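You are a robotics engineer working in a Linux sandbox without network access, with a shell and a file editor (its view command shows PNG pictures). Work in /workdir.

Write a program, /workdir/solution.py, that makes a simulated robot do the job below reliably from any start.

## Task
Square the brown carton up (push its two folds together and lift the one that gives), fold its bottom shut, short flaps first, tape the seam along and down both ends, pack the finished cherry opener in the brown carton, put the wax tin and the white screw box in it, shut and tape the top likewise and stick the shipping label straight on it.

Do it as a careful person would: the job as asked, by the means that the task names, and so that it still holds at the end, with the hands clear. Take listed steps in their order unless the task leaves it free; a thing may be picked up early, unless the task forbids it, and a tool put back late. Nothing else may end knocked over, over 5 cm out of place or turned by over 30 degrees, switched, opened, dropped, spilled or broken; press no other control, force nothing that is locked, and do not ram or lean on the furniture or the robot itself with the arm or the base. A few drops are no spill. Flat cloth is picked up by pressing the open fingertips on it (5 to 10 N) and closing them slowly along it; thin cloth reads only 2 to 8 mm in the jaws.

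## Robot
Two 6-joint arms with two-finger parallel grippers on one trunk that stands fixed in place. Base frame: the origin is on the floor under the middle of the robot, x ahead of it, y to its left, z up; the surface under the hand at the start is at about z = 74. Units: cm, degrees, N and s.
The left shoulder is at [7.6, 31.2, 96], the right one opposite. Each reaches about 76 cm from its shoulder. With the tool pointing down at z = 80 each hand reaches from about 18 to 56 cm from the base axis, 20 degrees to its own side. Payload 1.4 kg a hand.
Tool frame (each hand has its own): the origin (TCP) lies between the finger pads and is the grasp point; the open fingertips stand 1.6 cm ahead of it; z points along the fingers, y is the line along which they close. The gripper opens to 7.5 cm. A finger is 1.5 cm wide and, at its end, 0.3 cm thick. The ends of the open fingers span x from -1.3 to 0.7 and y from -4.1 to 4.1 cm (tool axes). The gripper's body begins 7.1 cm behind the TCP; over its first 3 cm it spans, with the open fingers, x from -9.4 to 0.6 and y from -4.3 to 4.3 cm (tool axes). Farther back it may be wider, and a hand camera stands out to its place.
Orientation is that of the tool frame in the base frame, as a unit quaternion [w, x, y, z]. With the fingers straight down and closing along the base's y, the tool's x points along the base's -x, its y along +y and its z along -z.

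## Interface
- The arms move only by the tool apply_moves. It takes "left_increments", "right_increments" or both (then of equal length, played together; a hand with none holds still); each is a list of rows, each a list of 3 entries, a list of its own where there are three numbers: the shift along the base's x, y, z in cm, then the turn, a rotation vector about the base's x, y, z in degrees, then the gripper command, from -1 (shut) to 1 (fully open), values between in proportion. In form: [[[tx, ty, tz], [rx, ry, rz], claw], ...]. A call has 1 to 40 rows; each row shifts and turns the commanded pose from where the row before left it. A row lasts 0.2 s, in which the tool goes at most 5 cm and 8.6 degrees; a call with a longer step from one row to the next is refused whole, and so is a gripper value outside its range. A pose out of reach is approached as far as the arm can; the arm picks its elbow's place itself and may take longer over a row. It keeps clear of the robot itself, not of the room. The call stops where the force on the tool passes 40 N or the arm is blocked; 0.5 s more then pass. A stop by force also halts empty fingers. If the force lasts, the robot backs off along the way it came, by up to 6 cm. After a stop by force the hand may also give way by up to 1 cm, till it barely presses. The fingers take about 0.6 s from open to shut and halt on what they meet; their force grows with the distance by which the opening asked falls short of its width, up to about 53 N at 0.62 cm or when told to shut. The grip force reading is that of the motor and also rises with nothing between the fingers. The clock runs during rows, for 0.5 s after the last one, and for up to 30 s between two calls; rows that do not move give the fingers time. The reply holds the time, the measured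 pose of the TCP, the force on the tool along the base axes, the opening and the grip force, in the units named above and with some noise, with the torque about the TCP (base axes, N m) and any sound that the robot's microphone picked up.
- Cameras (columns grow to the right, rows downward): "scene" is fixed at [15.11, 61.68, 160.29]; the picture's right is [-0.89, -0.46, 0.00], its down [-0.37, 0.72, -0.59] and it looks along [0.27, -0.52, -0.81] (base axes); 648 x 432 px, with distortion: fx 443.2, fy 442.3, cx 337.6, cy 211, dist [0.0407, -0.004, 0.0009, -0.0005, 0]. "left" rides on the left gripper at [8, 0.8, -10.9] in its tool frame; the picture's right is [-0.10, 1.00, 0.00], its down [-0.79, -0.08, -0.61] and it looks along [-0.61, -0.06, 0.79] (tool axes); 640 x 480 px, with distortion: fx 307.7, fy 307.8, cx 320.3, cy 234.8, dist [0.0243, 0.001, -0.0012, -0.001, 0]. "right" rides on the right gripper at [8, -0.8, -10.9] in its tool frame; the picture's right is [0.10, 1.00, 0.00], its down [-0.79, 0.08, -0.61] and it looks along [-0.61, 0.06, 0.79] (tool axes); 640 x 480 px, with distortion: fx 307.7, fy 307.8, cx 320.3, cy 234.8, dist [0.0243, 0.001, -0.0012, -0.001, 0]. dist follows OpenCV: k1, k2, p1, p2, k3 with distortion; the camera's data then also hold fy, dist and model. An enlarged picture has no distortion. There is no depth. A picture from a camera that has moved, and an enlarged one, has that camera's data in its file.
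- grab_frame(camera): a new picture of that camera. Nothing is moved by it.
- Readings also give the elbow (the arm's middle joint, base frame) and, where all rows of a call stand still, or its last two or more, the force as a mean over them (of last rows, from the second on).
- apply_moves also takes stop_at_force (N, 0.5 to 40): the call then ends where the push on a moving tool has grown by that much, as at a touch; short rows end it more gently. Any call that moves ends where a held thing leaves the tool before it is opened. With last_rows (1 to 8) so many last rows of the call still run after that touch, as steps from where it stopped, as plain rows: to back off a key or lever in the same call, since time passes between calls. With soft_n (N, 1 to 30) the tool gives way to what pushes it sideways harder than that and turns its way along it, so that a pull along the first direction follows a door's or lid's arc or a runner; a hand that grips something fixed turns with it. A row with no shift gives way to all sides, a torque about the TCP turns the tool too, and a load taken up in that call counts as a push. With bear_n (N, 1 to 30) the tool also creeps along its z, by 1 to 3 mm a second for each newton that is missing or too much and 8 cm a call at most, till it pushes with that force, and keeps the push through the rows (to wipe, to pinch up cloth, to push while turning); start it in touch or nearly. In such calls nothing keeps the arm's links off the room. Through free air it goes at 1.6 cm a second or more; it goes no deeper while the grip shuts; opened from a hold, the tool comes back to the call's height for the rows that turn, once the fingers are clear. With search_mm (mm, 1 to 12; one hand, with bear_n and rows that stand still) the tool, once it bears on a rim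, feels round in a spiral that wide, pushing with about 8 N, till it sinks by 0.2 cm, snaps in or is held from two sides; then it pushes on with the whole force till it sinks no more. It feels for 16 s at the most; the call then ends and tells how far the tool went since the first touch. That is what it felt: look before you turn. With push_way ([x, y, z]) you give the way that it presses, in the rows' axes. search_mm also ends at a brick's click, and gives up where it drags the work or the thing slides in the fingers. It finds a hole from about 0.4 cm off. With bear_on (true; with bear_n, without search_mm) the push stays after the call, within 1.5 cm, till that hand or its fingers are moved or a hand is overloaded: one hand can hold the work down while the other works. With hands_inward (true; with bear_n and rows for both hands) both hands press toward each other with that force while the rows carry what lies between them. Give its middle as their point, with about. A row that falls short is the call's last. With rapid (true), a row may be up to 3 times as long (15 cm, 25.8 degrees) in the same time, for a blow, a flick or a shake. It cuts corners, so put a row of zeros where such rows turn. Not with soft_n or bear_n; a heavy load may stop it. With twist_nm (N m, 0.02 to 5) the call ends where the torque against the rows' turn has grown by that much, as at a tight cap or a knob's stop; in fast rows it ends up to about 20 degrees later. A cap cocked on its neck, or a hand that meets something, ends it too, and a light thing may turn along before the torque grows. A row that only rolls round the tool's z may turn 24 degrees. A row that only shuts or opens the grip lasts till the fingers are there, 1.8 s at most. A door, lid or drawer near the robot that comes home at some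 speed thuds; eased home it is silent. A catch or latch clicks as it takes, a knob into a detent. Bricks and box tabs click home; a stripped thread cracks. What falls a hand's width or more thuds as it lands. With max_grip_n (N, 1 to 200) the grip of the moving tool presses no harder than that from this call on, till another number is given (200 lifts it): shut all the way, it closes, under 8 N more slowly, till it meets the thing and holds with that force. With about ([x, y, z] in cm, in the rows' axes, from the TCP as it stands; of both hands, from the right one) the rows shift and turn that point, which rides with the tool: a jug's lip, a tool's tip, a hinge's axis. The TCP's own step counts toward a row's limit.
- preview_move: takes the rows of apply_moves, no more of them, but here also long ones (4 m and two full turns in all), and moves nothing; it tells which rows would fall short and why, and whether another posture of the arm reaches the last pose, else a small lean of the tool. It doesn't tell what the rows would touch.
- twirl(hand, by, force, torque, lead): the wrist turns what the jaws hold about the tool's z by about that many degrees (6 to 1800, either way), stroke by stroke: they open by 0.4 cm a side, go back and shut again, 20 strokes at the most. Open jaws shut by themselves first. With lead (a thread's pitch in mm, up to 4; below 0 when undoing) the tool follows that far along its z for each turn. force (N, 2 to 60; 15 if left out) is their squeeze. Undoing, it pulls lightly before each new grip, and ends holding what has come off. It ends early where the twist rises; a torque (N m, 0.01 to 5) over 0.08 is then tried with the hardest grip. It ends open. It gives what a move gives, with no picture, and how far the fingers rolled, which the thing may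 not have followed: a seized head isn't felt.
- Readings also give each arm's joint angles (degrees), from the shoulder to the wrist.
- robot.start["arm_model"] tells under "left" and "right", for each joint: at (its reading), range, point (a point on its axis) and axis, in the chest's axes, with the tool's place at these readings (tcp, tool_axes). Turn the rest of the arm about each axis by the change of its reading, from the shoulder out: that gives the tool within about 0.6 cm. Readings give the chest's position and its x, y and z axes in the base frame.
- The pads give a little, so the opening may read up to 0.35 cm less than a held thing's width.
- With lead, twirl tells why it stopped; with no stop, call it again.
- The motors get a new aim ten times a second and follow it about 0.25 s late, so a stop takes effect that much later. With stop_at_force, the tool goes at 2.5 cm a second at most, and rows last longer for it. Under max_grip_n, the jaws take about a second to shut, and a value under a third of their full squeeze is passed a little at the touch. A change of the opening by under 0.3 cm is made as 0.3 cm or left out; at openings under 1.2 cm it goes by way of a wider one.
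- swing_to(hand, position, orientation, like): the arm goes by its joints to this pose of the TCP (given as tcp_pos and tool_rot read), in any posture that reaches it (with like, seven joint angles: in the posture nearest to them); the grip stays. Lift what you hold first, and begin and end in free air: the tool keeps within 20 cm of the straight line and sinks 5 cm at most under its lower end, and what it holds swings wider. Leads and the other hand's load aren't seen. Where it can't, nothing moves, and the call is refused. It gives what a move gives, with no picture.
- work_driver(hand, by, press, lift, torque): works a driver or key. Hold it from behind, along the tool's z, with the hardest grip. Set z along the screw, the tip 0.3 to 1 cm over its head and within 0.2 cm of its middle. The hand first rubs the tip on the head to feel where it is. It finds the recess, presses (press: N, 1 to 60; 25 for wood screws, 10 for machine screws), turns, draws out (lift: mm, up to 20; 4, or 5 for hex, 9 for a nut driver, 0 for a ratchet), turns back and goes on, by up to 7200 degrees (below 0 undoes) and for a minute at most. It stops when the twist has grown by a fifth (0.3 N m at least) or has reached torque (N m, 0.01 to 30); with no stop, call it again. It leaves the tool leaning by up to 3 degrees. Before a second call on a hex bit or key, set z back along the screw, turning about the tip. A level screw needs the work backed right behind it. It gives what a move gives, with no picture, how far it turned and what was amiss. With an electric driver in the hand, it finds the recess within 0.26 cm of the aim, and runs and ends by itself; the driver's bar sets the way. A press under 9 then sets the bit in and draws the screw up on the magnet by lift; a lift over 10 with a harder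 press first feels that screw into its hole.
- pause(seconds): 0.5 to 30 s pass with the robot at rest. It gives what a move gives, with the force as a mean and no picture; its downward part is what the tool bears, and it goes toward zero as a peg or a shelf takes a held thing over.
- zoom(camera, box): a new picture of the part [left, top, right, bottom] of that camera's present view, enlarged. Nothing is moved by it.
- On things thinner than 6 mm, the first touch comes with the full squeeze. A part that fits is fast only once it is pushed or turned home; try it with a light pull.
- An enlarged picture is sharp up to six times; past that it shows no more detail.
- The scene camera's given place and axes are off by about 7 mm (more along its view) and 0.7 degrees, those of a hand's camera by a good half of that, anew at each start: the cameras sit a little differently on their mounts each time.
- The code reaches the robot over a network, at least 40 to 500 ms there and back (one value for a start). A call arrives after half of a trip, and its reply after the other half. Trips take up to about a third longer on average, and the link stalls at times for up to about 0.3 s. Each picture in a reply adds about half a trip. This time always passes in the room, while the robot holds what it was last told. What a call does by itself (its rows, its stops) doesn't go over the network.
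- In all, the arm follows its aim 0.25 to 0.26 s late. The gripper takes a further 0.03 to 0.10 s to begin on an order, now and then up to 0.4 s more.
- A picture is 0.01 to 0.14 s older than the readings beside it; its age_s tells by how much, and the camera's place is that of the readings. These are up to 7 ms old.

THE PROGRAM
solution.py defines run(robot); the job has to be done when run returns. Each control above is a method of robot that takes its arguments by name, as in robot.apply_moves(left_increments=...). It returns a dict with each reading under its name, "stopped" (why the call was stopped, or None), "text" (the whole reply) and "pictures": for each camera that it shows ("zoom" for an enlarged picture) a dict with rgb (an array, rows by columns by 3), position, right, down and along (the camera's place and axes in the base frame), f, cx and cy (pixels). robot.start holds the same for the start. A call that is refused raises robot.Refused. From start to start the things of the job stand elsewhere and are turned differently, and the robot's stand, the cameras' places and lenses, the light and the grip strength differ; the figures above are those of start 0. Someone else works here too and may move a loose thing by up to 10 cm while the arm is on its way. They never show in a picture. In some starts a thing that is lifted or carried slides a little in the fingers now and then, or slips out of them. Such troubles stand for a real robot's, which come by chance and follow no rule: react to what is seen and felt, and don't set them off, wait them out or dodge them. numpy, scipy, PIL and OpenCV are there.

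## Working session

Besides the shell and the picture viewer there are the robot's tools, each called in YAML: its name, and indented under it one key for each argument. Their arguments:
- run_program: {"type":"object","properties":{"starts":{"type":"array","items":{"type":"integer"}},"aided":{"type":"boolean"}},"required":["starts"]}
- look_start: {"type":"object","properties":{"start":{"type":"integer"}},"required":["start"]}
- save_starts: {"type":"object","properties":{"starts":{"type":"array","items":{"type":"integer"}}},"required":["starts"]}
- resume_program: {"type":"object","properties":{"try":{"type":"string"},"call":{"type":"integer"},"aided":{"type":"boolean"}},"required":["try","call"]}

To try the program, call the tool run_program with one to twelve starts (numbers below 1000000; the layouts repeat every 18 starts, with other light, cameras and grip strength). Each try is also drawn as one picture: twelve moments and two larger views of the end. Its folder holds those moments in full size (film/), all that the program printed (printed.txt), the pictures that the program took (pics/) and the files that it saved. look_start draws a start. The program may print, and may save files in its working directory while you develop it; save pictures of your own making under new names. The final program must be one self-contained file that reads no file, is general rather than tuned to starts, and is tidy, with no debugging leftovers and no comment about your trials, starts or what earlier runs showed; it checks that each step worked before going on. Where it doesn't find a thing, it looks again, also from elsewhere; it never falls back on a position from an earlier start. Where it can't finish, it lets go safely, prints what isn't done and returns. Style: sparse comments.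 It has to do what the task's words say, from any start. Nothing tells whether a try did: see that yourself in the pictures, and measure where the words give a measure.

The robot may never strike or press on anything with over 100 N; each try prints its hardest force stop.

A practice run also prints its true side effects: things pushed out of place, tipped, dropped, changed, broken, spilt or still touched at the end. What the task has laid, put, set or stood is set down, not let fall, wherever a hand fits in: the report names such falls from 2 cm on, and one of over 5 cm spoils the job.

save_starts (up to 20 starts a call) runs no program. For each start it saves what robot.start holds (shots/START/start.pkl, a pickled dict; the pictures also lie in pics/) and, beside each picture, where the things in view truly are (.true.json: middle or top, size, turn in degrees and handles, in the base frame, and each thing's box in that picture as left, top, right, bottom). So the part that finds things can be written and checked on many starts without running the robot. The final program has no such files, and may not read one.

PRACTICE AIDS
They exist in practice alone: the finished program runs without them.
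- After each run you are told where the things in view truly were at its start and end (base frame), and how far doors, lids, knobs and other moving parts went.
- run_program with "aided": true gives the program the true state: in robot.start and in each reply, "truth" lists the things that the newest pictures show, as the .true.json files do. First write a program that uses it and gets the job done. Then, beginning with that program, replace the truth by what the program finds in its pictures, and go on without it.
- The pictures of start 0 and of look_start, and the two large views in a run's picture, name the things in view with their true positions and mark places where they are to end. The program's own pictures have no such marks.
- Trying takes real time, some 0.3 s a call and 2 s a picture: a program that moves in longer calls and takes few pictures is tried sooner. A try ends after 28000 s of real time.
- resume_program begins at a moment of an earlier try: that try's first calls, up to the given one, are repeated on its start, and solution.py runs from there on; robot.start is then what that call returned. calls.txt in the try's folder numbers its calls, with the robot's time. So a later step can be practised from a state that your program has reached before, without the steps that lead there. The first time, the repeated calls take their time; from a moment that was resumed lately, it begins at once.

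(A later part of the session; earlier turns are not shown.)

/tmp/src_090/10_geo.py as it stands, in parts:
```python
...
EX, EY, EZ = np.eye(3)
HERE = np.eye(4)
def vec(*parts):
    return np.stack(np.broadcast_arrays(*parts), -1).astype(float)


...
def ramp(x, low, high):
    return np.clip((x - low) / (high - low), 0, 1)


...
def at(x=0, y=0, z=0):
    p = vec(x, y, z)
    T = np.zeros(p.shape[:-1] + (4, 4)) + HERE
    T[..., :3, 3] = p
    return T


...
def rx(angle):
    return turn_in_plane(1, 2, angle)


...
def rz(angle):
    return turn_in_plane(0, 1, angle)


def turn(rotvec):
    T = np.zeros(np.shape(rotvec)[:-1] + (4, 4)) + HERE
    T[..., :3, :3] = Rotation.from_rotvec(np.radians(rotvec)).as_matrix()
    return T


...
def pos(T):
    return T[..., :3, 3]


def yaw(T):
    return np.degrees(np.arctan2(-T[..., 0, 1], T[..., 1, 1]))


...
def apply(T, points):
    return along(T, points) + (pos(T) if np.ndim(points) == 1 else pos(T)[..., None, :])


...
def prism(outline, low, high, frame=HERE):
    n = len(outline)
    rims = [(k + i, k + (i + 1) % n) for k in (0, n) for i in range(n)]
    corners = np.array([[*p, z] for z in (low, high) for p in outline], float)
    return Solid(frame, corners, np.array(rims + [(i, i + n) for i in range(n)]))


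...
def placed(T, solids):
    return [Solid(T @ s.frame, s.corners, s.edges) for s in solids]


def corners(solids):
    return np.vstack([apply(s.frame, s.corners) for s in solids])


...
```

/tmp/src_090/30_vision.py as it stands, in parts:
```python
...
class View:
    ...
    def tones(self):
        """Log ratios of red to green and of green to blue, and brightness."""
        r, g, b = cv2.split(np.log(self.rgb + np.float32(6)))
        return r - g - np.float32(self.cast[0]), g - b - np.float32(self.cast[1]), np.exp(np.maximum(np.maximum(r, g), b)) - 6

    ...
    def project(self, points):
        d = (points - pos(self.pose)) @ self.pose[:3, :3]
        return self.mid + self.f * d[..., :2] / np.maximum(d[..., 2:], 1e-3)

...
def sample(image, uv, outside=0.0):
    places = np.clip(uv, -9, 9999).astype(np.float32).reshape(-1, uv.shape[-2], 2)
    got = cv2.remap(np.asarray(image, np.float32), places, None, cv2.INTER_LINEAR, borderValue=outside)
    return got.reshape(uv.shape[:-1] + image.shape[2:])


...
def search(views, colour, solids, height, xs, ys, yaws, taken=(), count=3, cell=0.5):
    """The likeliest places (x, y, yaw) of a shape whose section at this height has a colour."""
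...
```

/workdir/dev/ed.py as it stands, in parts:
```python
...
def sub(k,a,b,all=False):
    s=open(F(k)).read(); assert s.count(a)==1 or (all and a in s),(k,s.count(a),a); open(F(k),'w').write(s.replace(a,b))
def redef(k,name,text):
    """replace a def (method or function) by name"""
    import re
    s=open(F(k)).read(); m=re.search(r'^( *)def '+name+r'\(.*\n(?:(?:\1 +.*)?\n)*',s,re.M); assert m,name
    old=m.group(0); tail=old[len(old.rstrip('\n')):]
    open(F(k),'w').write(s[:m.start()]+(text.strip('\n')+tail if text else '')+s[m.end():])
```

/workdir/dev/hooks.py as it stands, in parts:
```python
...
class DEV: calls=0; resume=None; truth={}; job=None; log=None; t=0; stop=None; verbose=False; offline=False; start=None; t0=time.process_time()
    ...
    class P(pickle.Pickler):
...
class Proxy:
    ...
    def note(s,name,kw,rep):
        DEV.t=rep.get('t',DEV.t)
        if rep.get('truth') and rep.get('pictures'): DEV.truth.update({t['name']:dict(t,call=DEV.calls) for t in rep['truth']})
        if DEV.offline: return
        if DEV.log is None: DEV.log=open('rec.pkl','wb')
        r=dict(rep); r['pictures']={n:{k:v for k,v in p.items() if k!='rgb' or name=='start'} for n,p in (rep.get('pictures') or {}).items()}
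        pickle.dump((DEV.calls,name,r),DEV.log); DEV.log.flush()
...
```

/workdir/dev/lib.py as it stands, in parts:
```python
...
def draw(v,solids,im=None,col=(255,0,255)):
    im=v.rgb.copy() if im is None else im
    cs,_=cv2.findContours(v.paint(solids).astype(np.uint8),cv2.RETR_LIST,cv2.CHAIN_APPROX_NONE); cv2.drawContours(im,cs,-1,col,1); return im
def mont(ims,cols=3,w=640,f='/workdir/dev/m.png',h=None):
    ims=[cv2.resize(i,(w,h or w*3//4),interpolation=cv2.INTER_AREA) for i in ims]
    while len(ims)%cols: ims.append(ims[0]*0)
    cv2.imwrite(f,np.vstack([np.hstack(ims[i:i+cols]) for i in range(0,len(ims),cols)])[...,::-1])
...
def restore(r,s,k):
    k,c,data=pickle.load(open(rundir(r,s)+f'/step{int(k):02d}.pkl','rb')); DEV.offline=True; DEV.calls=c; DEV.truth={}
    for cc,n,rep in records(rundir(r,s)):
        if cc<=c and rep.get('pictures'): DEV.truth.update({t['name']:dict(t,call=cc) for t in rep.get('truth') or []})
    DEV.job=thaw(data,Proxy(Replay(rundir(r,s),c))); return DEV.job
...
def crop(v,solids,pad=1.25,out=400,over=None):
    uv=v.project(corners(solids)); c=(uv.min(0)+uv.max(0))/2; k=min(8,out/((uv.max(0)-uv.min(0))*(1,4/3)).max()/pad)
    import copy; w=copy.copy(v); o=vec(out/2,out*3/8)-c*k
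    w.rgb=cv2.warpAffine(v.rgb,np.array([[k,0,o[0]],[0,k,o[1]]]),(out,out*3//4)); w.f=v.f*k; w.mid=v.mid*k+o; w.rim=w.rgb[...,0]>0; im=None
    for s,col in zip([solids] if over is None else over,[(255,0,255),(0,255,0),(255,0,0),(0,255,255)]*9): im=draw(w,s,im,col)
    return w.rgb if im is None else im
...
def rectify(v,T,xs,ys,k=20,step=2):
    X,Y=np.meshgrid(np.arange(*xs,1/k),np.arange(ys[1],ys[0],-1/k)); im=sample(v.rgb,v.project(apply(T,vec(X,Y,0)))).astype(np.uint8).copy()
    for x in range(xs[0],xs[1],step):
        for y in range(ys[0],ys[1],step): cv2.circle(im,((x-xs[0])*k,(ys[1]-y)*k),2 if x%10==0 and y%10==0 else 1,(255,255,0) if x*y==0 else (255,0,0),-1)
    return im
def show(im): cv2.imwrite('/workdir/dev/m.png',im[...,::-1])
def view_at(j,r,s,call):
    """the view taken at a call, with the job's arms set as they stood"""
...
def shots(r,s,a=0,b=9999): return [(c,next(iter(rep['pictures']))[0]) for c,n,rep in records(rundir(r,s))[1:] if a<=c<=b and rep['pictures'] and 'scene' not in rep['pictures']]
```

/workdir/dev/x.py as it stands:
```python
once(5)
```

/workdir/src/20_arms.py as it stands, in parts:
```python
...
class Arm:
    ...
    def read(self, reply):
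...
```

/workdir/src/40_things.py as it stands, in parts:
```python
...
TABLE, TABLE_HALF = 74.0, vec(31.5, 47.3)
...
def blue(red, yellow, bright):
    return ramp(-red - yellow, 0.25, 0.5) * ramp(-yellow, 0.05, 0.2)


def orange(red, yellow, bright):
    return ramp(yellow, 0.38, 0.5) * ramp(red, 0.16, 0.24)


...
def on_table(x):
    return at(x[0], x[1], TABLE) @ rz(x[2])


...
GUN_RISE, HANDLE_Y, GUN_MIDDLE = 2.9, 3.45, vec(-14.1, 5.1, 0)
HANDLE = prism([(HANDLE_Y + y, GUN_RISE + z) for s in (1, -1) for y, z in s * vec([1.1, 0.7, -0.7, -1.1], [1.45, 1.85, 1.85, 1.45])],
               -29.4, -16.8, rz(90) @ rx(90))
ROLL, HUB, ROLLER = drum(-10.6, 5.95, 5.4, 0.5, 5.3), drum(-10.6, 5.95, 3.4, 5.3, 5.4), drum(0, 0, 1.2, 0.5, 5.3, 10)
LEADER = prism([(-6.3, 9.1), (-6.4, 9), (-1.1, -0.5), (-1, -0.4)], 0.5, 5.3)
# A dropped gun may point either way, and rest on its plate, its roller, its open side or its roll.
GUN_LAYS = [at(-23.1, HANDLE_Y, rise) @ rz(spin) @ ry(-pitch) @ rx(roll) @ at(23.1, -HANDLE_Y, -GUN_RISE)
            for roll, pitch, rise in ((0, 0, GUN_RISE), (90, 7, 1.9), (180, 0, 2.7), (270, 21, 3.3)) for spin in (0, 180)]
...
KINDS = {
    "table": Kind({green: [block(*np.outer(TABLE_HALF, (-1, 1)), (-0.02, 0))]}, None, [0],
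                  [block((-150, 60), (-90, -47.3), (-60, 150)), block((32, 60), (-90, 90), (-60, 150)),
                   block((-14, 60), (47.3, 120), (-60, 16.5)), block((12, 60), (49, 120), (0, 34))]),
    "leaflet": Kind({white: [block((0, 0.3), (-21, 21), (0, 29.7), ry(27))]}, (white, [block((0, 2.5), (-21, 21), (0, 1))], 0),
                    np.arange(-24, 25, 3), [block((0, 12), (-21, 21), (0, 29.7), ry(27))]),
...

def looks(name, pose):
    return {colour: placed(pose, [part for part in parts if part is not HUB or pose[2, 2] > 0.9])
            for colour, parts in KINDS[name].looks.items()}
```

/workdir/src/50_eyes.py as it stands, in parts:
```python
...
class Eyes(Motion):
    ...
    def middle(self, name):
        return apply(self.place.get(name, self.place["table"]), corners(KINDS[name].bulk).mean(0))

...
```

View /workdir/dev/m.png

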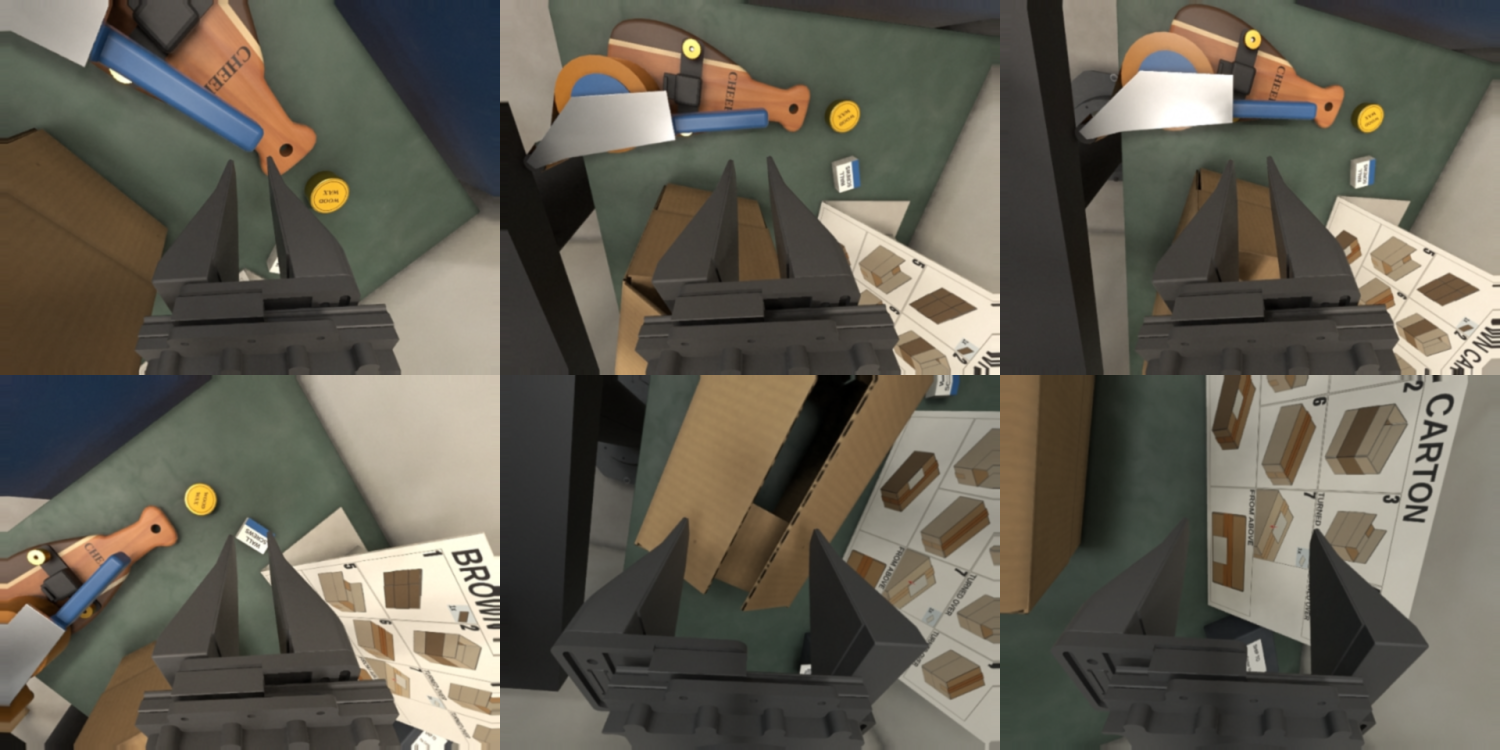

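```bash
cd /workdir && cat dev/ed.py && cat dev/probes.py | cut -c1-260
```

```text
import glob
def F(k): return glob.glob(f'/workdir/src/{k}_*.py')[0] if isinstance(k,int) else '/workdir/dev/'+k
def sub(k,a,b,all=False):
    s=open(F(k)).read(); assert s.count(a)==1 or (all and a in s),(k,s.count(a),a); open(F(k),'w').write(s.replace(a,b))
def redef(k,name,text):
    """replace a def (method or function) by name"""
    import re
    s=open(F(k)).read(); m=re.search(r'^( *)def '+name+r'\(.*\n(?:(?:\1 +.*)?\n)*',s,re.M); assert m,name
    old=m.group(0); tail=old[len(old.rstrip('\n')):]
    open(F(k),'w').write(s[:m.start()]+(text.strip('\n')+tail if text else '')+s[m.end():])
def tr(n):
    t=DEV.truth.get(n); return t if t and t.get('call',0)>=DEV.calls-4 else None
def true_carton(job):
    c=tr('brown carton')
    if not c: return None
    now=lambda n:(tr('brown carton '+n) or {}).get('now',np.nan)
    f=tr('brown carton front top flap'); g=tr('brown carton front bottom flap')
    ax=-vec(*f['axis']) if f else vec(*g['axis']) if g else None
    y=np.degrees(np.arctan2(-ax[0],ax[1])) if ax is not None else c['yaw']+90
    sh=np.nanmean([now('left wall'),now('right wall'),180-now('back wall')]) if any(tr('brown carton '+w+' wall') for w in('left','right','back')) else 90
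    P=getattr(job,'G',HERE)@at(*c['centre'])@rz(y)@at(job.turns*8.38,-8.2*sincos(sh)[1])
    return np.r_[pos(P)[:2],yaw(P),sh,[now(f'{w} {"top" if job.sealed else "bottom"} flap') for w in('front','left','back','right')]],c['tilt'],c['centre'][2]
def wrap(cls,name):
    def deco(f):
        old=getattr(cls,name); setattr(cls,name,lambda s,*a,**k: f(lambda: old(s,*a,**k),s,*a,**k))
    return deco
def ints(a): return ' '.join('?' if x!=x else str(int(round(x))) for x in a)
@wrap(Job,'look_round')
def _(go,s):
    go(); c=DEV.truth.get('brown carton')
    if c: s.G=on_table(s.state)@inv(on_table((*c['centre'][:2],c['yaw']+90))@at(y=-8.2))
    say('found',s.state[:3],*[f'{n[:3]} {thing_error(s,n)}' for n in s.place if n!='table'])
TRUE={'leaflet':('leaflet',rz(90)@at(-9.65)),'gun':('blue tape gun',at(14.1,-5.1)),'opener':('finished cherry opener',rz(180)),'tin':('wax tin',HERE),'label':('shipping label',rz(90)),'box':('white screw box',HERE)}
def thing_error(s,n):
    t=DEV.truth.get(TRUE[n][0])
    if not t or not hasattr(s,'G'): return ints((*pos(s.place[n])[:2],yaw(s.place[n])))
    e=inv(s.G@on_table((*t['centre'][:2],t['yaw']))@TRUE[n][1])@s.place[n]
    return f'{e[0,3]:.1f},{e[1,3]:.1f},{0 if n=="tin" else (yaw(e)+90)%180-90:.0f}'
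DEV.fits=[]
@wrap(Job,'fit_carton')
def _(go,s,*a,**k): r=go(); DEV.fits.append(r); return r
@wrap(Job,'see_carton')
def _(go,s,*a,**k):
    DEV.fits.clear(); was=s.state.copy()
    try: return go()
    finally:
        t=true_carton(s)
        if DEV.fits: say(f' #{DEV.calls} see k{s.turns}',s.state[:3],ints(s.state[3:]),'d',(s.state-was)[:3],f'm{max(f[1] for f in DEV.fits):.2f}/{len(DEV.fits)}',*(('| e',(s.state-t[0])[:3],ints(t[0][3:]),'tilt',t[1]) if t else ()))
@wrap(Job,'confirm_carton')
def _(go,s):
    DEV.fits.clear()
    try: go()
    finally:
        for x,m in DEV.fits[-1:]:
            if m<.6 or norm((x-s.state)[:2])>.7: say(f' #{DEV.calls} confirm',(x-s.state)[:4],m)
def tracing(names,n=8,extra=None):
    old=Motion.send
    def send(s,commands,*lead,**o):
        if not any(f.name in names for f in traceback.extract_stack()) or sys._getframe(1).f_code.co_name=='travel': return old(s,commands,*lead,**o)
        for i in range(0,len(next(iter(commands.values()))),n):
            old(s,{a:P[i:i+n] for a,P in commands.items()},*lead,**o); s.robot.grab_frame(camera='scene'); t=true_carton(s)
            say(f'  #{DEV.calls}',*[x for a in commands for x in (a.name[0],apply(a.pose,a.point),ints(a.felt()))],'|',*((t[0][:3],ints(t[0][3:]),t[1]) if t else ()),extra(s) if extra else '')
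    Motion.send=send
@wrap(Job,'back_off')
def _(go,s,e):
    say(f' #{DEV.calls} !!',e,'<'.join(x.name for x in traceback.extract_tb(e.__traceback__)[:0:-1] if x.name not in('_','<lambda>','take','send'))); go()
def true_gun(s,arm):
    """true roller centre and the error of the believed one, in the mouth frame"""
    g=tr('blue tape gun')
    if not g or not arm.load or arm.load.name!='gun': return ''
    G=arm.pose@arm.load.pose; c=apply(s.G,vec(*g['centre'])); d=unit(c-apply(s.G,vec(*g['handles'][0])))
    R=turn(np.degrees(np.cross(along(G,unit(vec(9.34,1.7,0))),d)))@G
    t=apply(inv(s.mouth),c+along(R,vec(14.1,-5.1,0))); return f'roller {t} e {apply(inv(s.mouth)@G,GUN_RISE*EZ)-t}'
@wrap(Job,'see_load')
def _(go,s,arm,v):
    was=arm.load.pose; go(); d=arm.load.pose@inv(was); say(f' #{DEV.calls} load {arm.name[0]}',pos(d),rotvec(d),f'm{DEV.match:.2f}',true_gun(s,arm))
def fit(*a,old=fit,**k):
    r=old(*a,**k); DEV.match=r[1]; return r
DEV.rolls=False
@wrap(Job,'rips')
def _(go,s,*w):
    r=go(); a=w[0][0]; DEV.ripped+='R' if r else '.'
    if DEV.rolls: s.robot.grab_frame(camera='scene'); say(f'  #{DEV.calls}',r,'goal',apply(inv(s.mouth)@a.goal,a.point),true_gun(s,a),ints(a.felt()))
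    return r
@wrap(Job,'lay_strip')
def _(go,s,a):
    DEV.ripped=''
    try: go()
    finally: say(f' #{DEV.calls} strip',a.name,DEV.ripped)
@wrap(Job,'see_tape')
def _(go,s): go(); say(f' #{DEV.calls} tape',*[''.join('_' if b else 'T' for b in v) for v in s.bare.values()])
@wrap(Job,'locate')
def _(go,s,n,v,*a):
    r=go()
    if len(v)<5: say(f' #{DEV.calls} locate',n,r and thing_error(s,n))
    return r
def once(n=0):
    left=[n]
    @wrap(Job,'back_off')
    def _(go,s,e):
        go(); left[0]-=1
        if left[0]<0: raise SystemExit

def inside(s,n):
    s.robot.grab_frame(camera='scene'); t=DEV.truth.get(TRUE[n][0])
    return (f"{apply(inv(on_table(s.state))@s.G,vec(*t['centre']))} yaw {t['yaw']-s.state[2]:.0f} tilt {t['tilt']} age {DEV.calls-t['call']}" if t and hasattr(s,'G') else '')
@wrap(Job,'pick')
def _(go,s,a,n,*r):
    go(); g=inv(a.load.pose); say(f' #{DEV.calls} picked {n} {a.name[0]} t{np.degrees(np.arccos(-g[2,2])):.0f} y{yaw(g):.0f} w{a.opening}',ints(a.felt()),pos(a.pose-a.goal)); return g
@wrap(Job,'pack')
def _(go,s,n): go(); say(f' #{DEV.calls} packed',pos(s.packed[n]),round(yaw(s.packed[n])),inside(s,n) if DEV.truth else '')

@wrap(Job,'see_label')
def _(go,s):
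    r=go(); t=tr('shipping label'); c=DEV.truth.get('brown carton'); say(f' #{DEV.calls} label',r,f'm{DEV.match:.2f}',*((apply(inv(s.mouth)@s.G,vec(*t['centre'])),t['yaw']-c['yaw']-90,t['tilt']) if t else ())); return r
```

```bash
cd /workdir && grep -H -i -E "slipped|left the tool|not seen in the hand" runs/0[6-9]*/printed.txt | cut -c1-200 | head -40; ls -d runs/08[2-9]* runs/090* | wc -l
```

```text
runs/062_start14/printed.txt:#141 stopped in row 4 (right hand): the held thing left the tool; the comma send<travel<look<see_carton
runs/062_start14/printed.txt:#141 !! stopped in row 4 (right hand): the held thing left the tool; the commanded pose is now the measured one travel<look<see_carton<crease
runs/066_start14/printed.txt:#216 !! the gun was not seen in the hand see_load<lay_strip<tape_seam
runs/066_start14/printed.txt:#226 !! the gun was not seen in the hand see_load<lay_strip<tape_seam
runs/066_start14/printed.txt:#236 !! the gun was not seen in the hand see_load<lay_strip<tape_seam
runs/066_start14/printed.txt:Stopped: the gun was not seen in the hand. Not done: tape the bottom.
runs/083_start0/printed.txt:#385 stopped in row 5 (left hand): the held thing left the tool; the comman send<travel<lower_in<pack
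runs/083_start0/printed.txt:#385 !! stopped in row 5 (left hand): the held thing left the tool; the commanded pose is now the measured one travel<lower_in<pack
runs/083_start1/printed.txt:#415 stopped in row 8 (left hand): the held thing left the tool; the comman send<move<put<take_up
runs/083_start1/printed.txt:#415 !! stopped in row 8 (left hand): the held thing left the tool; the commanded pose is now the measured one move<put<take_up<pack
runs/084_start5/printed.txt:#252 stopped in row 19 (right hand): the held thing left the tool; the comm send<travel<put<bring_gun
runs/084_start5/printed.txt:#252 !! stopped in row 19 (right hand): the held thing left the tool; the commanded pose is now the measured one travel<put<bring_gun<tape_seam
runs/090_start71/printed.txt:#410 stopped in row 6 (left hand): the held thing left the tool; the comman send<move<shift<pick
runs/090_start71/printed.txt:#410 !! stopped in row 6 (left hand): the held thing left the tool; the commanded pose is now the measured one move<shift<pick<take_up<pack
runs/093_start50/printed.txt:#189 !! the gun slipped move<grip
30
```

```bash
cd /workdir && cp -r src /tmp/src_093 && cat > /tmp/e.py <<'E'
exec(open('/workdir/dev/ed.py').read())
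redef(50,'locate','''
    def locate(self, name, views, middle, reach, least=0.5):
        """Note where a thing lies within a region of the table; False if the views do not show it there."""
        kind, known = KINDS[name], [self.place[name]] if name in self.place else []
        colour, solids = next(iter(kind.looks.items()))
        colour, solids, height = kind.mark or (colour, solids, corners(solids)[:, 2].max())
        lays, under, spreads = [HERE], [name, "top", "table", "feeder", "unseen"], [(2, 2, 0, 0, 0, 10 if len(kind.yaws) > 1 else 0.5)]
        if name == "gun" and name in self.room:
            lays = [max(GUN_LAYS, key=lambda lay: lay[2, :3] @ known[0][2, :3])]
        elif name == "gun" and known:  # it fell, perhaps across something
            lays, under, spreads = GUN_LAYS, under + ["opener", "tin"], spreads + [(2, 2, 2, 6, 6, 10)]
        taken = [solid for other, parts in self.room.items() if other not in under for solid in parts]
        places = search(views, colour, solids, TABLE + height, *vec(middle[:2] - reach, middle[:2] + reach), kind.yaws, taken)
        best = (least, None)
        for doubt, spread in zip((0, 0.1), spreads):
            for guess in known + [on_table(place) @ lay for place in places for lay in lays]:
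                centre = apply(guess, corners(kind.bulk).mean(0))

                def pose(x):
                    return at(*centre + x[:3]) @ turn(x[3:]) @ at(*-centre) @ guess

                x, match = fit(views, lambda x: looks(name, pose(x)), np.zeros(6), spread, (18, 12, 8, 5, 4))
                framed = np.max([1 - sample(view.rim, view.project(apply(pose(x), corners(kind.bulk))), 1.0) for view in views], 0)
                match = match * ramp(framed.mean(), 0.2, 0.55) - doubt
                if match > best[0]:
                    best = match + 0.03, pose(x)
                    self.note(name, best[1])
        return best[1] is not None
''')
E
python3 /tmp/e.py; cat > /tmp/a.py <<'E'
exec(open('/workdir/dev/lib.py').read())
j=restore(90,50,5)
S=shots(93,50,193,202)
V=[view_at(j,93,50,c) for c,_ in S]
old=fit; M=[]
def fit(*a,**k):
    r=old(*a,**k); M.append(round(r[1],2)); return r
ims=[]
home=j.place['gun']
for a in range(3):
    M.clear(); j.room.pop('gun',None); j.place['gun']=home; t=time.time()
    r=j.locate('gun',V[a:a+2],vec(35,28,74),30); P=j.place['gun']
    print(r,time.time()-t,apply(inv(j.G)@P,GUN_MIDDLE+2.9*EZ),P[:3,0],P[:3,2],sorted(M)[-5:],np.argmax(M),len(M))
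    ims+= [crop(v,[*j.room.get('gun',placed(P,[HANDLE]))],over=[placed(P,[HANDLE]),placed(P,[ROLL])],out=500) for v in V[a:a+2]]
mont(ims,2,500)
E
dev/py /tmp/a.py
```

```text
#201 locate gun False
False 2.5356640815734863 [ 40.9 -42.5  76.9] [1.  0.2 0. ] [0. 0. 1.] [np.float64(0.06), np.float64(0.08), np.float64(0.09), np.float64(0.09), np.float64(0.1)] 22 50
#201 locate gun False
False 2.913141965866089 [ 40.9 -42.5  76.9] [1.  0.2 0. ] [0. 0. 1.] [np.float64(0.39), np.float64(0.43), np.float64(0.45), np.float64(0.51), np.float64(0.51)] 31 50
#201 locate gun False
False 2.6388118267059326 [ 40.9 -42.5  76.9] [1.  0.2 0. ] [0. 0. 1.] [np.float64(0.06), np.float64(0.06), np.float64(0.06), np.float64(0.06), np.float64(0.06)] 2 50
```

View /workdir/dev/m.png

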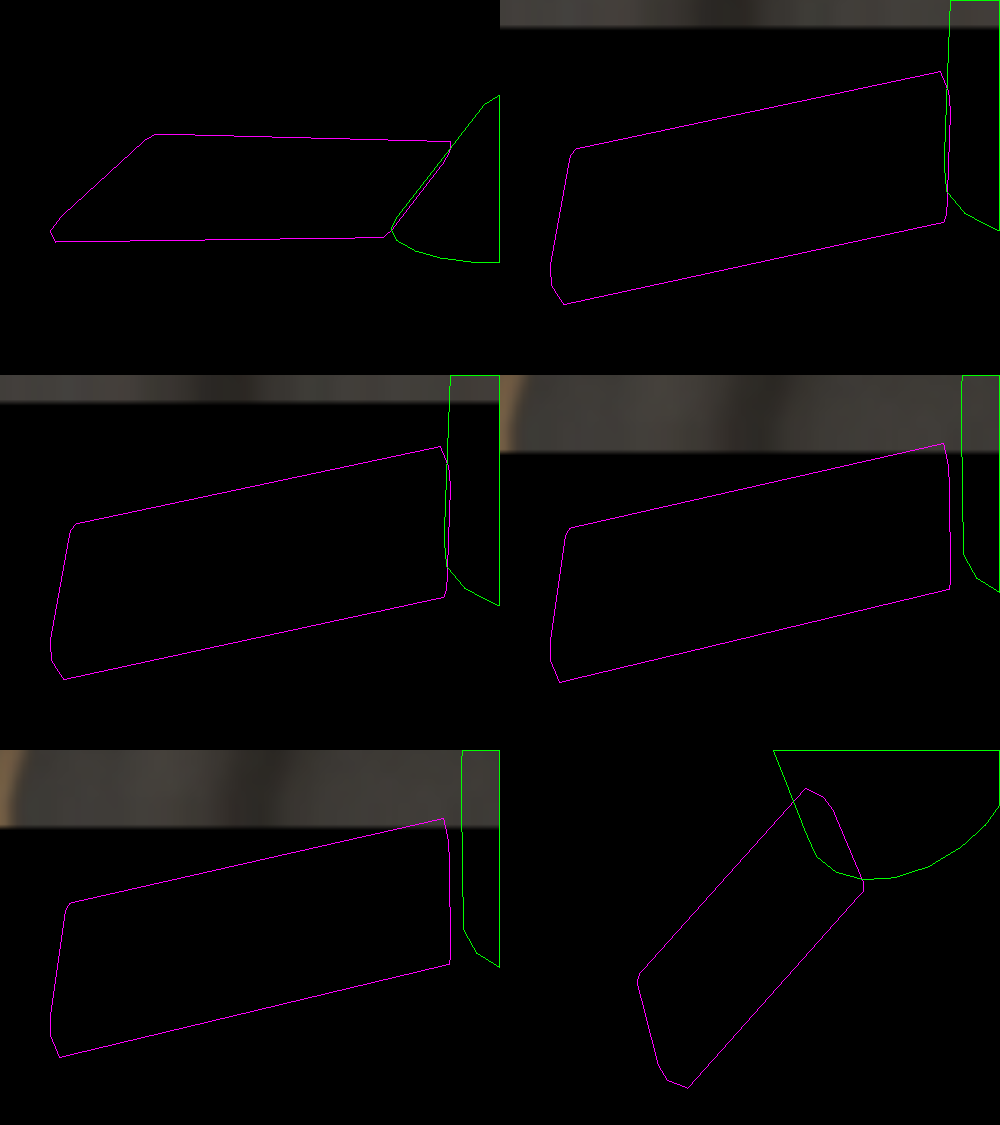

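```bash
cd /workdir && cat > /tmp/a.py <<'E'
exec(open('/workdir/dev/lib.py').read())
j=restore(90,50,5)
S=shots(93,50,193,202)
V=[view_at(j,93,50,c) for c,_ in S]
g=DEV.truth['blue tape gun']; print(g)
c=vec(*g['centre']); 
P=j.G@at(*c)@rz(g['yaw'])@rx(180)@at(*-GUN_MIDDLE-2.9*EZ)
cen=apply(P,GUN_MIDDLE+2.9*EZ)
pose=lambda x: at(*cen+x[:3])@turn(x[3:])@at(*-cen)@P
for vs in (V[:2],V[1:3],V[2:4],V):
    x,m=fit(vs,lambda x: looks('gun',pose(x)),np.zeros(6),(2,2,2,6,6,10),(18,12,8,5,4)); print(x,m)
P=pose(x)
for a in range(3): print(search(V[a:a+2],blue,[HANDLE,HUB],TABLE+4.8,(5,65),(-2,58),np.arange(0,360,5)),search(V[a:a+2],blue,[HANDLE],TABLE+4.8,(5,65),(-2,58),np.arange(0,360,5)))
print(pos(P),yaw(P))
ims=[draw(v,placed(P,[ROLL]),draw(v,placed(P,[HANDLE])),(0,255,0)) for v in V]
ims+=[(255*np.dstack([orange(*v.tones()),v.hidden*.3,blue(*v.tones())])).astype(np.uint8) for v in V]
mont(ims,4,450)
show(np.vstack([cv2.imread('/workdir/dev/m.png')[...,::-1],cv2.resize(np.hstack([rectify(V[k],P,(-32,4),(-4,14),20) for k in (1,2)]),(1800,450))]))
E
dev/py /tmp/a.py
```

```text
{'name': 'blue tape gun', 'centre': [31.3, 28.5, 79.3], 'size': [30.7, 12.5, 5.8], 'yaw': -172.0, 'tilt': 174, 'foot_top_z': [74.7, 83.8], 'handles': [[40.8, 28.1, 80.2]], 'call': 201}
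[ 0.6  0.2  0.  -4.2  3.5 -1.6] 0.6816479400749064
[ 0.2  0.2 -0.3 -4.2 -3.6 -0.5] 0.5236220472440944
[ 0.2  0.1 -0.9 -1.7 -2.8 -0.3] 0.5068493150684932
[ 0.6  0.2 -0.  -4.2  2.2 -1.4] 0.6025917926565875
[array([ 43.5,  54.5, 165. ]), array([ 47. ,  56.5, 155. ]), array([64.5, 41.5,  5. ])] [array([63.5, 27.5,  5. ]), array([ 17. ,  30.5, 185. ]), array([63. , 31.5, 15. ])]
[array([63.5, 27.5,  5. ]), array([ 17. ,  28.5, 190. ]), array([ 51.5,  21. , 345. ])] [array([63.5, 27.5,  5. ]), array([ 17. ,  30.5, 185. ]), array([63.5, 31.5, 15. ])]
[array([ 36.5,  54.5, 170. ]), array([ 40.5,  57.5, 160. ]), array([ 64.5,  40.5, 355. ])] [array([62.5, 27.5,  5. ]), array([ 16. ,  30.5, 185. ]), array([63., 32., 15.])]
[17.7 22.4 83.2] 8.847087518334662
```

View /workdir/dev/m.png

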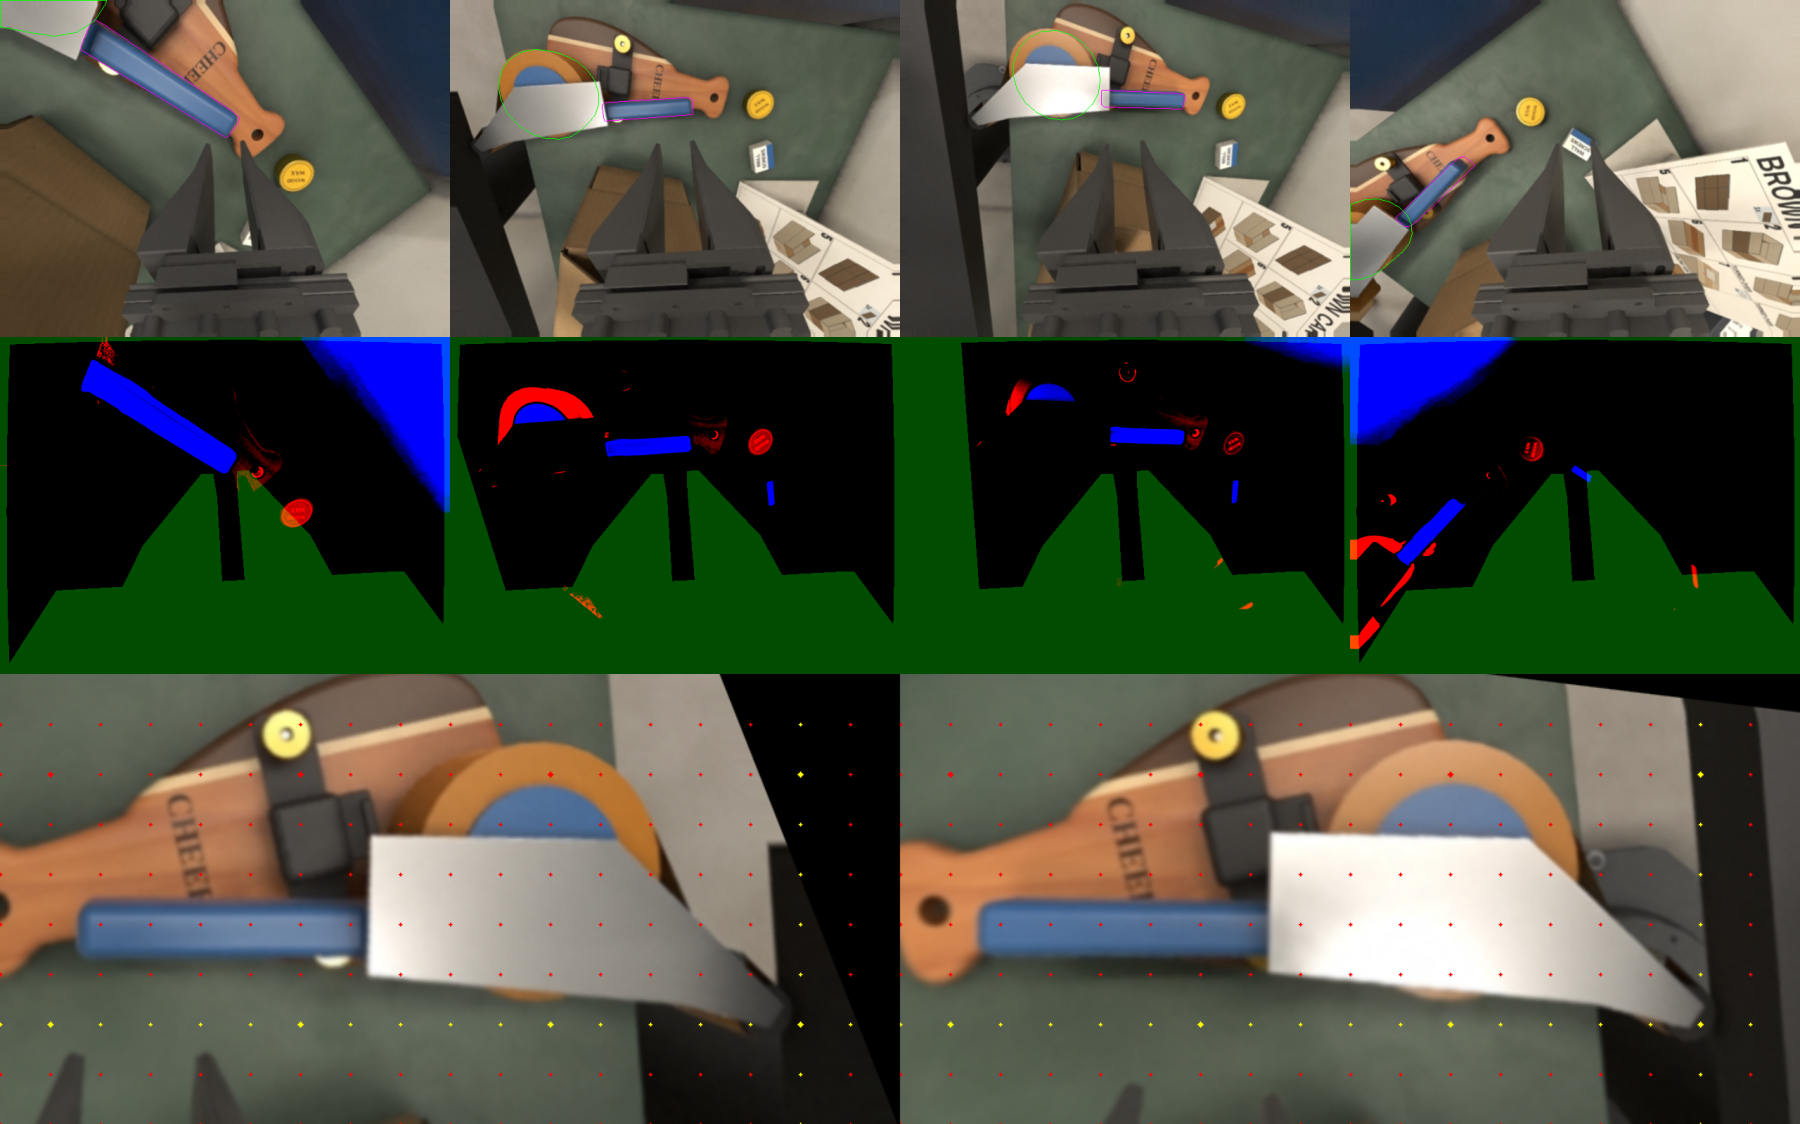

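```bash
cd /workdir && cat > /tmp/e.py <<'E'
exec(open('/workdir/dev/ed.py').read())
sub(50,'''            lays, under, spreads = GUN_LAYS, under + ["opener", "tin"], spreads + [(2, 2, 2, 6, 6, 10)]
''','''            solids, lays, under, spreads = [HANDLE], GUN_LAYS, ["top", "opener", "tin"], spreads + [(2, 2, 2, 6, 6, 10)]
''')
sub(40,'''LEADER = ''','''CREST = prism([p[:2] for p in ROLL.corners[:20] if p[1] > 7.5], 0.5, 5.3)  # what the plate leaves in sight of the roll
LEADER = ''')
redef(40,'looks','''
def looks(name, pose):
    parts = KINDS[name].looks
    if name == "gun" and pose[2, 2] < 0.9:
        parts = {blue: [HANDLE], orange: [CREST if pose[2, 2] < -0.7 else ROLL]}
    return {colour: placed(pose, solids) for colour, solids in parts.items()}
''')
E
python3 /tmp/e.py; cat > /tmp/a.py <<'E'
exec(open('/workdir/dev/lib.py').read())
j=restore(90,50,5)
S=shots(93,50,193,245)
V=[view_at(j,93,50,c) for c,e in S if e=='l']
old=fit; M=[]
def fit(*a,**k):
    r=old(*a,**k); M.append(float(round(r[1],2))); return r
ims=[]
home=j.place['gun']; say=lambda *a:0
for a in range(len(V)-1):
    M.clear(); j.room.pop('gun',None); j.place['gun']=home; t=time.time()
    r=j.locate('gun',V[a:a+2],vec(35,28,74),30); P=j.place['gun']
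    print(r,round(time.time()-t),apply(inv(j.G)@P,GUN_MIDDLE+2.9*EZ),apply(inv(j.G)@P,vec(-23.4,3.45,2.9)),P[:3,0],P[:3,2],sorted(M)[-5:],np.argmax(M),len(M))
E
dev/py /tmp/a.py
```

```text
True 3 [31.9 28.6 79.2] [41.3 28.  78.7] [-1.  -0.1  0.1] [-0.1 -0.1 -1. ] [0.73, 0.75, 0.86, 0.88, 0.88] 31 50
False 3 [ 40.9 -42.5  76.9] [ 32.1 -46.   76.9] [1.  0.2 0. ] [0. 0. 1.] [0.51, 0.51, 0.55, 0.56, 0.57] 38 50
False 3 [ 40.9 -42.5  76.9] [ 32.1 -46.   76.9] [1.  0.2 0. ] [0. 0. 1.] [0.44, 0.44, 0.47, 0.48, 0.48] 31 50
True 3 [30.5 28.9 76.7] [40.  28.2 76.7] [-1.  -0.1  0. ] [-0.  0. -1.] [0.69, 0.69, 0.81, 0.81, 0.81] 31 50
True 3 [30.7 28.9 76.7] [40.1 28.1 76.7] [-1.  -0.1  0. ] [-0.  0. -1.] [0.64, 0.64, 0.76, 0.76, 0.77] 31 50
True 3 [32.  28.6 76.7] [41.4 28.2 76.7] [-1.  -0.2  0. ] [-0.  0. -1.] [0.52, 0.52, 0.58, 0.58, 0.59] 31 50
False 3 [ 40.9 -42.5  76.9] [ 32.1 -46.   76.9] [1.  0.2 0. ] [0. 0. 1.] [0.48, 0.48, 0.57, 0.57, 0.57] 31 50
True 3 [31.7 28.9 78.7] [41.1 28.3 78.7] [-1.  -0.2  0. ] [ 0.  -0.1 -1. ] [0.49, 0.54, 0.81, 0.81, 0.81] 31 50
True 3 [30.9 28.8 76.7] [40.3 28.  76.7] [-1.  -0.1  0. ] [-0.  0. -1.] [0.63, 0.63, 0.73, 0.73, 0.73] 31 50
False 3 [ 40.9 -42.5  76.9] [ 32.1 -46.   76.9] [1.  0.2 0. ] [0. 0. 1.] [0.52, 0.53, 0.53, 0.53, 0.54] 31 50
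False 3 [ 40.9 -42.5  76.9] [ 32.1 -46.   76.9] [1.  0.2 0. ] [0. 0. 1.] [0.45, 0.46, 0.46, 0.47, 0.47] 22 50
```

```bash
cd /workdir && cat > /tmp/e.py <<'E'
exec(open('/workdir/dev/ed.py').read())
sub(50,'''        if name == "gun" and name in self.room:
            lays = [max(GUN_LAYS, key=lambda lay: lay[2, :3] @ known[0][2, :3])]
        elif name == "gun" and known:  # it fell, perhaps across something
            solids, lays, under, spreads = [HANDLE], GUN_LAYS, ["top", "opener", "tin"], spreads + [(2, 2, 2, 6, 6, 10)]
''','''        if name == "gun" and known and (name not in self.room or known[0][2, 2] < 0.9999):  # it fell, perhaps across something
            solids, under, spreads = [HANDLE], [name, "top", "opener", "tin"], spreads + [(2, 2, 3, 8, 8, 10)]
            lays = [lay for lay in GUN_LAYS if name not in self.room or lay[2, :3] @ known[0][2, :3] > 0.7]
''')
sub(50,'zip((0, 0.1), spreads)','zip((0, 0.04), spreads)')
E
python3 /tmp/e.py; dev/py /tmp/a.py | cut -c1-110; python3 dev/build.py x.py x3.py from=90:50:5
```

```text
True 3 [31.9 28.6 79.3] [41.3 28.  78.7] [-1.  -0.1  0.1] [-0.1 -0.1 -1. ] [0.73, 0.74, 0.87, 0.87, 0.87] 31 5
True 3 [31.5 28.7 79. ] [41.  28.3 79.6] [-1.  -0.2 -0. ] [ 0.1 -0.1 -1. ] [0.52, 0.53, 0.62, 0.64, 0.65] 38 5
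False 3 [ 40.9 -42.5  76.9] [ 32.1 -46.   76.9] [1.  0.2 0. ] [0. 0. 1.] [0.44, 0.44, 0.47, 0.47, 0.48] 31 50
True 3 [31.4 28.8 78.4] [40.8 28.3 78.3] [-1.  -0.2  0. ] [-0. -0. -1.] [0.69, 0.69, 0.81, 0.81, 0.82] 38 50
True 3 [31.5 28.9 78.5] [40.9 28.3 78.3] [-1.  -0.2  0. ] [-0. -0. -1.] [0.64, 0.64, 0.76, 0.76, 0.76] 31 50
True 3 [32.  28.8 79.5] [41.4 28.4 79.1] [-1.  -0.2  0. ] [-0. -0. -1.] [0.52, 0.52, 0.6, 0.6, 0.6] 31 50
True 3 [33.4 28.9 78.3] [42.8 28.6 78.8] [-1.  -0.2 -0.1] [ 0.1 -0.  -1. ] [0.46, 0.48, 0.56, 0.56, 0.57] 31 5
True 3 [31.7 28.9 78.7] [41.1 28.3 78.8] [-1.  -0.2  0. ] [ 0.  -0.1 -1. ] [0.49, 0.54, 0.81, 0.81, 0.81] 31 5
True 3 [31.7 28.8 78.6] [41.1 28.2 78.3] [-1.  -0.1  0. ] [-0. -0. -1.] [0.63, 0.63, 0.74, 0.74, 0.74] 31 50
True 3 [31.9 28.8 79.2] [41.3 28.3 78.7] [-1.  -0.2  0.1] [-0.  -0.1 -1. ] [0.52, 0.52, 0.54, 0.56, 0.56] 31 5
False 3 [ 40.9 -42.5  76.9] [ 32.1 -46.   76.9] [1.  0.2 0. ] [0. 0. 1.] [0.46, 0.47, 0.48, 0.48, 0.49] 47 50
resume 090_start50 call 168
2198 lines
```

resume_program:
  try: "090_start50"
  call: 168
  aided: true

```text
start 50: the program ran to its end; ended at 497 s after 65 calls; force stops 0; side effects: tape gun is still touched; picture: runs/094_start50/film.png
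truly, at the start (base frame, cm): brown carton middle [35.8, 0.5, 74.2], turned -96.0 degrees; finished cherry opener middle [40.0, 30.8, 76.0], turned 174.0 degrees; brown carton inside top [30.3, 1.1, 82.6], turned -96.0 degrees; wax tin middle [60.0, 28.8, 75.1], turned -141.0 degrees; white screw box middle [63.5, 18.6, 75.0], turned 111.0 degrees; shipping label middle [63.3, -39.1, 81.5], turned -77.0 degrees; brown carton back wall middle [34.0, -15.9, 75.1], turned to 178.0 degrees (shut 90.0, open 0.0); brown carton back bottom flap middle [23.8, -14.8, 75.1], turned to 0.0 degrees (shut 90.0, open 0.0); brown carton back top flap middle [44.1, -17.0, 75.1], turned to 0.0 degrees (shut 90.0, open 0.0); brown carton left wall middle [36.5, 7.2, 74.9], turned to 2.0 degrees (shut 90.0, open 0.0); brown carton left bottom flap middle [26.7, 8.3, 74.9], turned to 0.0 degrees (shut 90.0, open 0.0); brown carton front bottom flap middle [25.6, 1.6, 74.2], turned to 0.0 degrees (shut 90.0, open 0.0); brown carton front top flap middle [46.0, -0.6, 74.2], turned to 0.0 degrees (shut 90.0, open 0.0); brown carton left top flap middle [46.3, 6.1, 74.9], turned to 0.0 degrees (shut 90.0, open 0.0); blue tape gun middle [40.4, -42.6, 76.9], turned 10.0 degrees; leaflet middle [70.1, -8.3, 87.3], turned -90.0 degrees
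truly, at the end (base frame, cm): brown carton middle [35.5, -2.1, 88.4], turned -118.0 degrees; finished cherry opener middle [40.1, 30.8, 76.0], turned 174.0 degrees; wax tin middle [60.0, 28.8, 75.1], turned -141.0 degrees; white screw box middle [63.5, 18.6, 75.0], turned 111.0 degrees; shipping label middle [63.3, -39.1, 81.5], turned -77.0 degrees; brown carton front bottom flap middle [38.5, -3.7, 97.0], turned to 53.4 degrees (shut 90.0, open 0.0); blue tape gun middle [24.1, 1.0, 109.7], turned -164.0 degrees; brown carton back bottom flap middle [47.5, -8.4, 97.0], turned to 53.3 degrees (shut 90.0, open 0.0); brown carton left bottom flap middle [48.1, 3.7, 93.5], turned to 98.2 degrees (shut 90.0, open 0.0); brown carton back wall middle [50.4, -10.0, 88.4], turned to 90.3 degrees (shut 90.0, open 0.0); brown carton left wall middle [50.1, 7.4, 88.4], turned to 89.7 degrees (shut 90.0, open 0.0); brown carton front top flap middle [35.6, -2.1, 78.1], turned to 0.8 degrees (shut 90.0, open 0.0); brown carton back top flap middle [50.3, -9.9, 78.1], turned to 1.7 degrees (shut 90.0, open 0.0); brown carton left top flap middle [50.1, 7.4, 78.5], turned to 0.0 degrees (shut 90.0, open 0.0); leaflet middle [70.1, -8.3, 87.3], turned -90.0 degrees
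truly, parts that move: brown carton back wall turns from 90 (shut) to 0 (open) degrees: 178 at the start, 90.3 to 178 on the way, 90.3 at the end; brown carton back bottom flap turns from 90 (shut) to 0 (open) degrees: 0 at the start, 0 to 53.4 on the way, 53.3 at the end; brown carton back top flap turns from 90 (shut) to 0 (open) degrees: 0 at the start, 0 to 1.8 on the way, 1.7 at the end; brown carton left wall turns from 90 (shut) to 0 (open) degrees: 2 at the start, 2 to 89.7 on the way, 89.7 at the end; brown carton left bottom flap turns from 90 (shut) to 0 (open) degrees: 0 at the start, 0 to 98.3 on the way, 98.2 at the end; brown carton front bottom flap turns from 90 (shut) to 0 (open) degrees: 0 at the start, 0 to 53.5 on the way, 53.4 at the end; brown carton front top flap turns from 90 (shut) to 0 (open) degrees: 0 at the start, 0 to 0.9 on the way, 0.8 at the end; brown carton left top flap turns from 90 (shut) to 0 (open) degrees: 0 at the start, 0 to 0 on the way, 0 at the end
```

```bash
cd /workdir; cut -c1-220 runs/094_start50/printed.txt | grep -v '^ *$' | head -60
```

```text
#170 locate gun 0.4,-0.2,0
#174 picked gun r t0 y0 w2.18 0 0 2 [-0.1 0. -0.6]
#178 load r [-0.3 0.1 -0.1] [0. 0.5 0.1] m0.83 roller [0.3 11.9 27.4] e [0.7 0.3 -0.1]
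#186 passed l(-27 z0 0 9 x1) o2.18
#190 !! the gun slipped move<grip
dropped {'centre': [31.2, 29.6, 79.4], 'yaw': -166.0, 'tilt': 171, 'call': 194}
#198 locate gun -0.1,10.2,-0
found [30.4 30.2 78.5] [-1. -0.3 -0.1] [0.1 0. -1. ] {'centre': [31.2, 29.6, 79.4], 'yaw': -166.0, 'tilt': 171, 'call': 198}
#200 locate gun -48.8,3.5,-0
#203 picked gun l t160 y180 w2.18 -4 -1 2 [2.6 0.2 0.3]
#206 !! the gun was not seen in the hand see_load<hand_over<bring_gun<step
#212 !! the gun was not seen in the hand see_load<hand_over<bring_gun<step
#218 !! the gun was not seen in the hand see_load<hand_over<bring_gun<step
#224 !! the gun was not seen in the hand see_load<hand_over<bring_gun<step
#230 !! the gun was not seen in the hand see_load<hand_over<bring_gun<step
```

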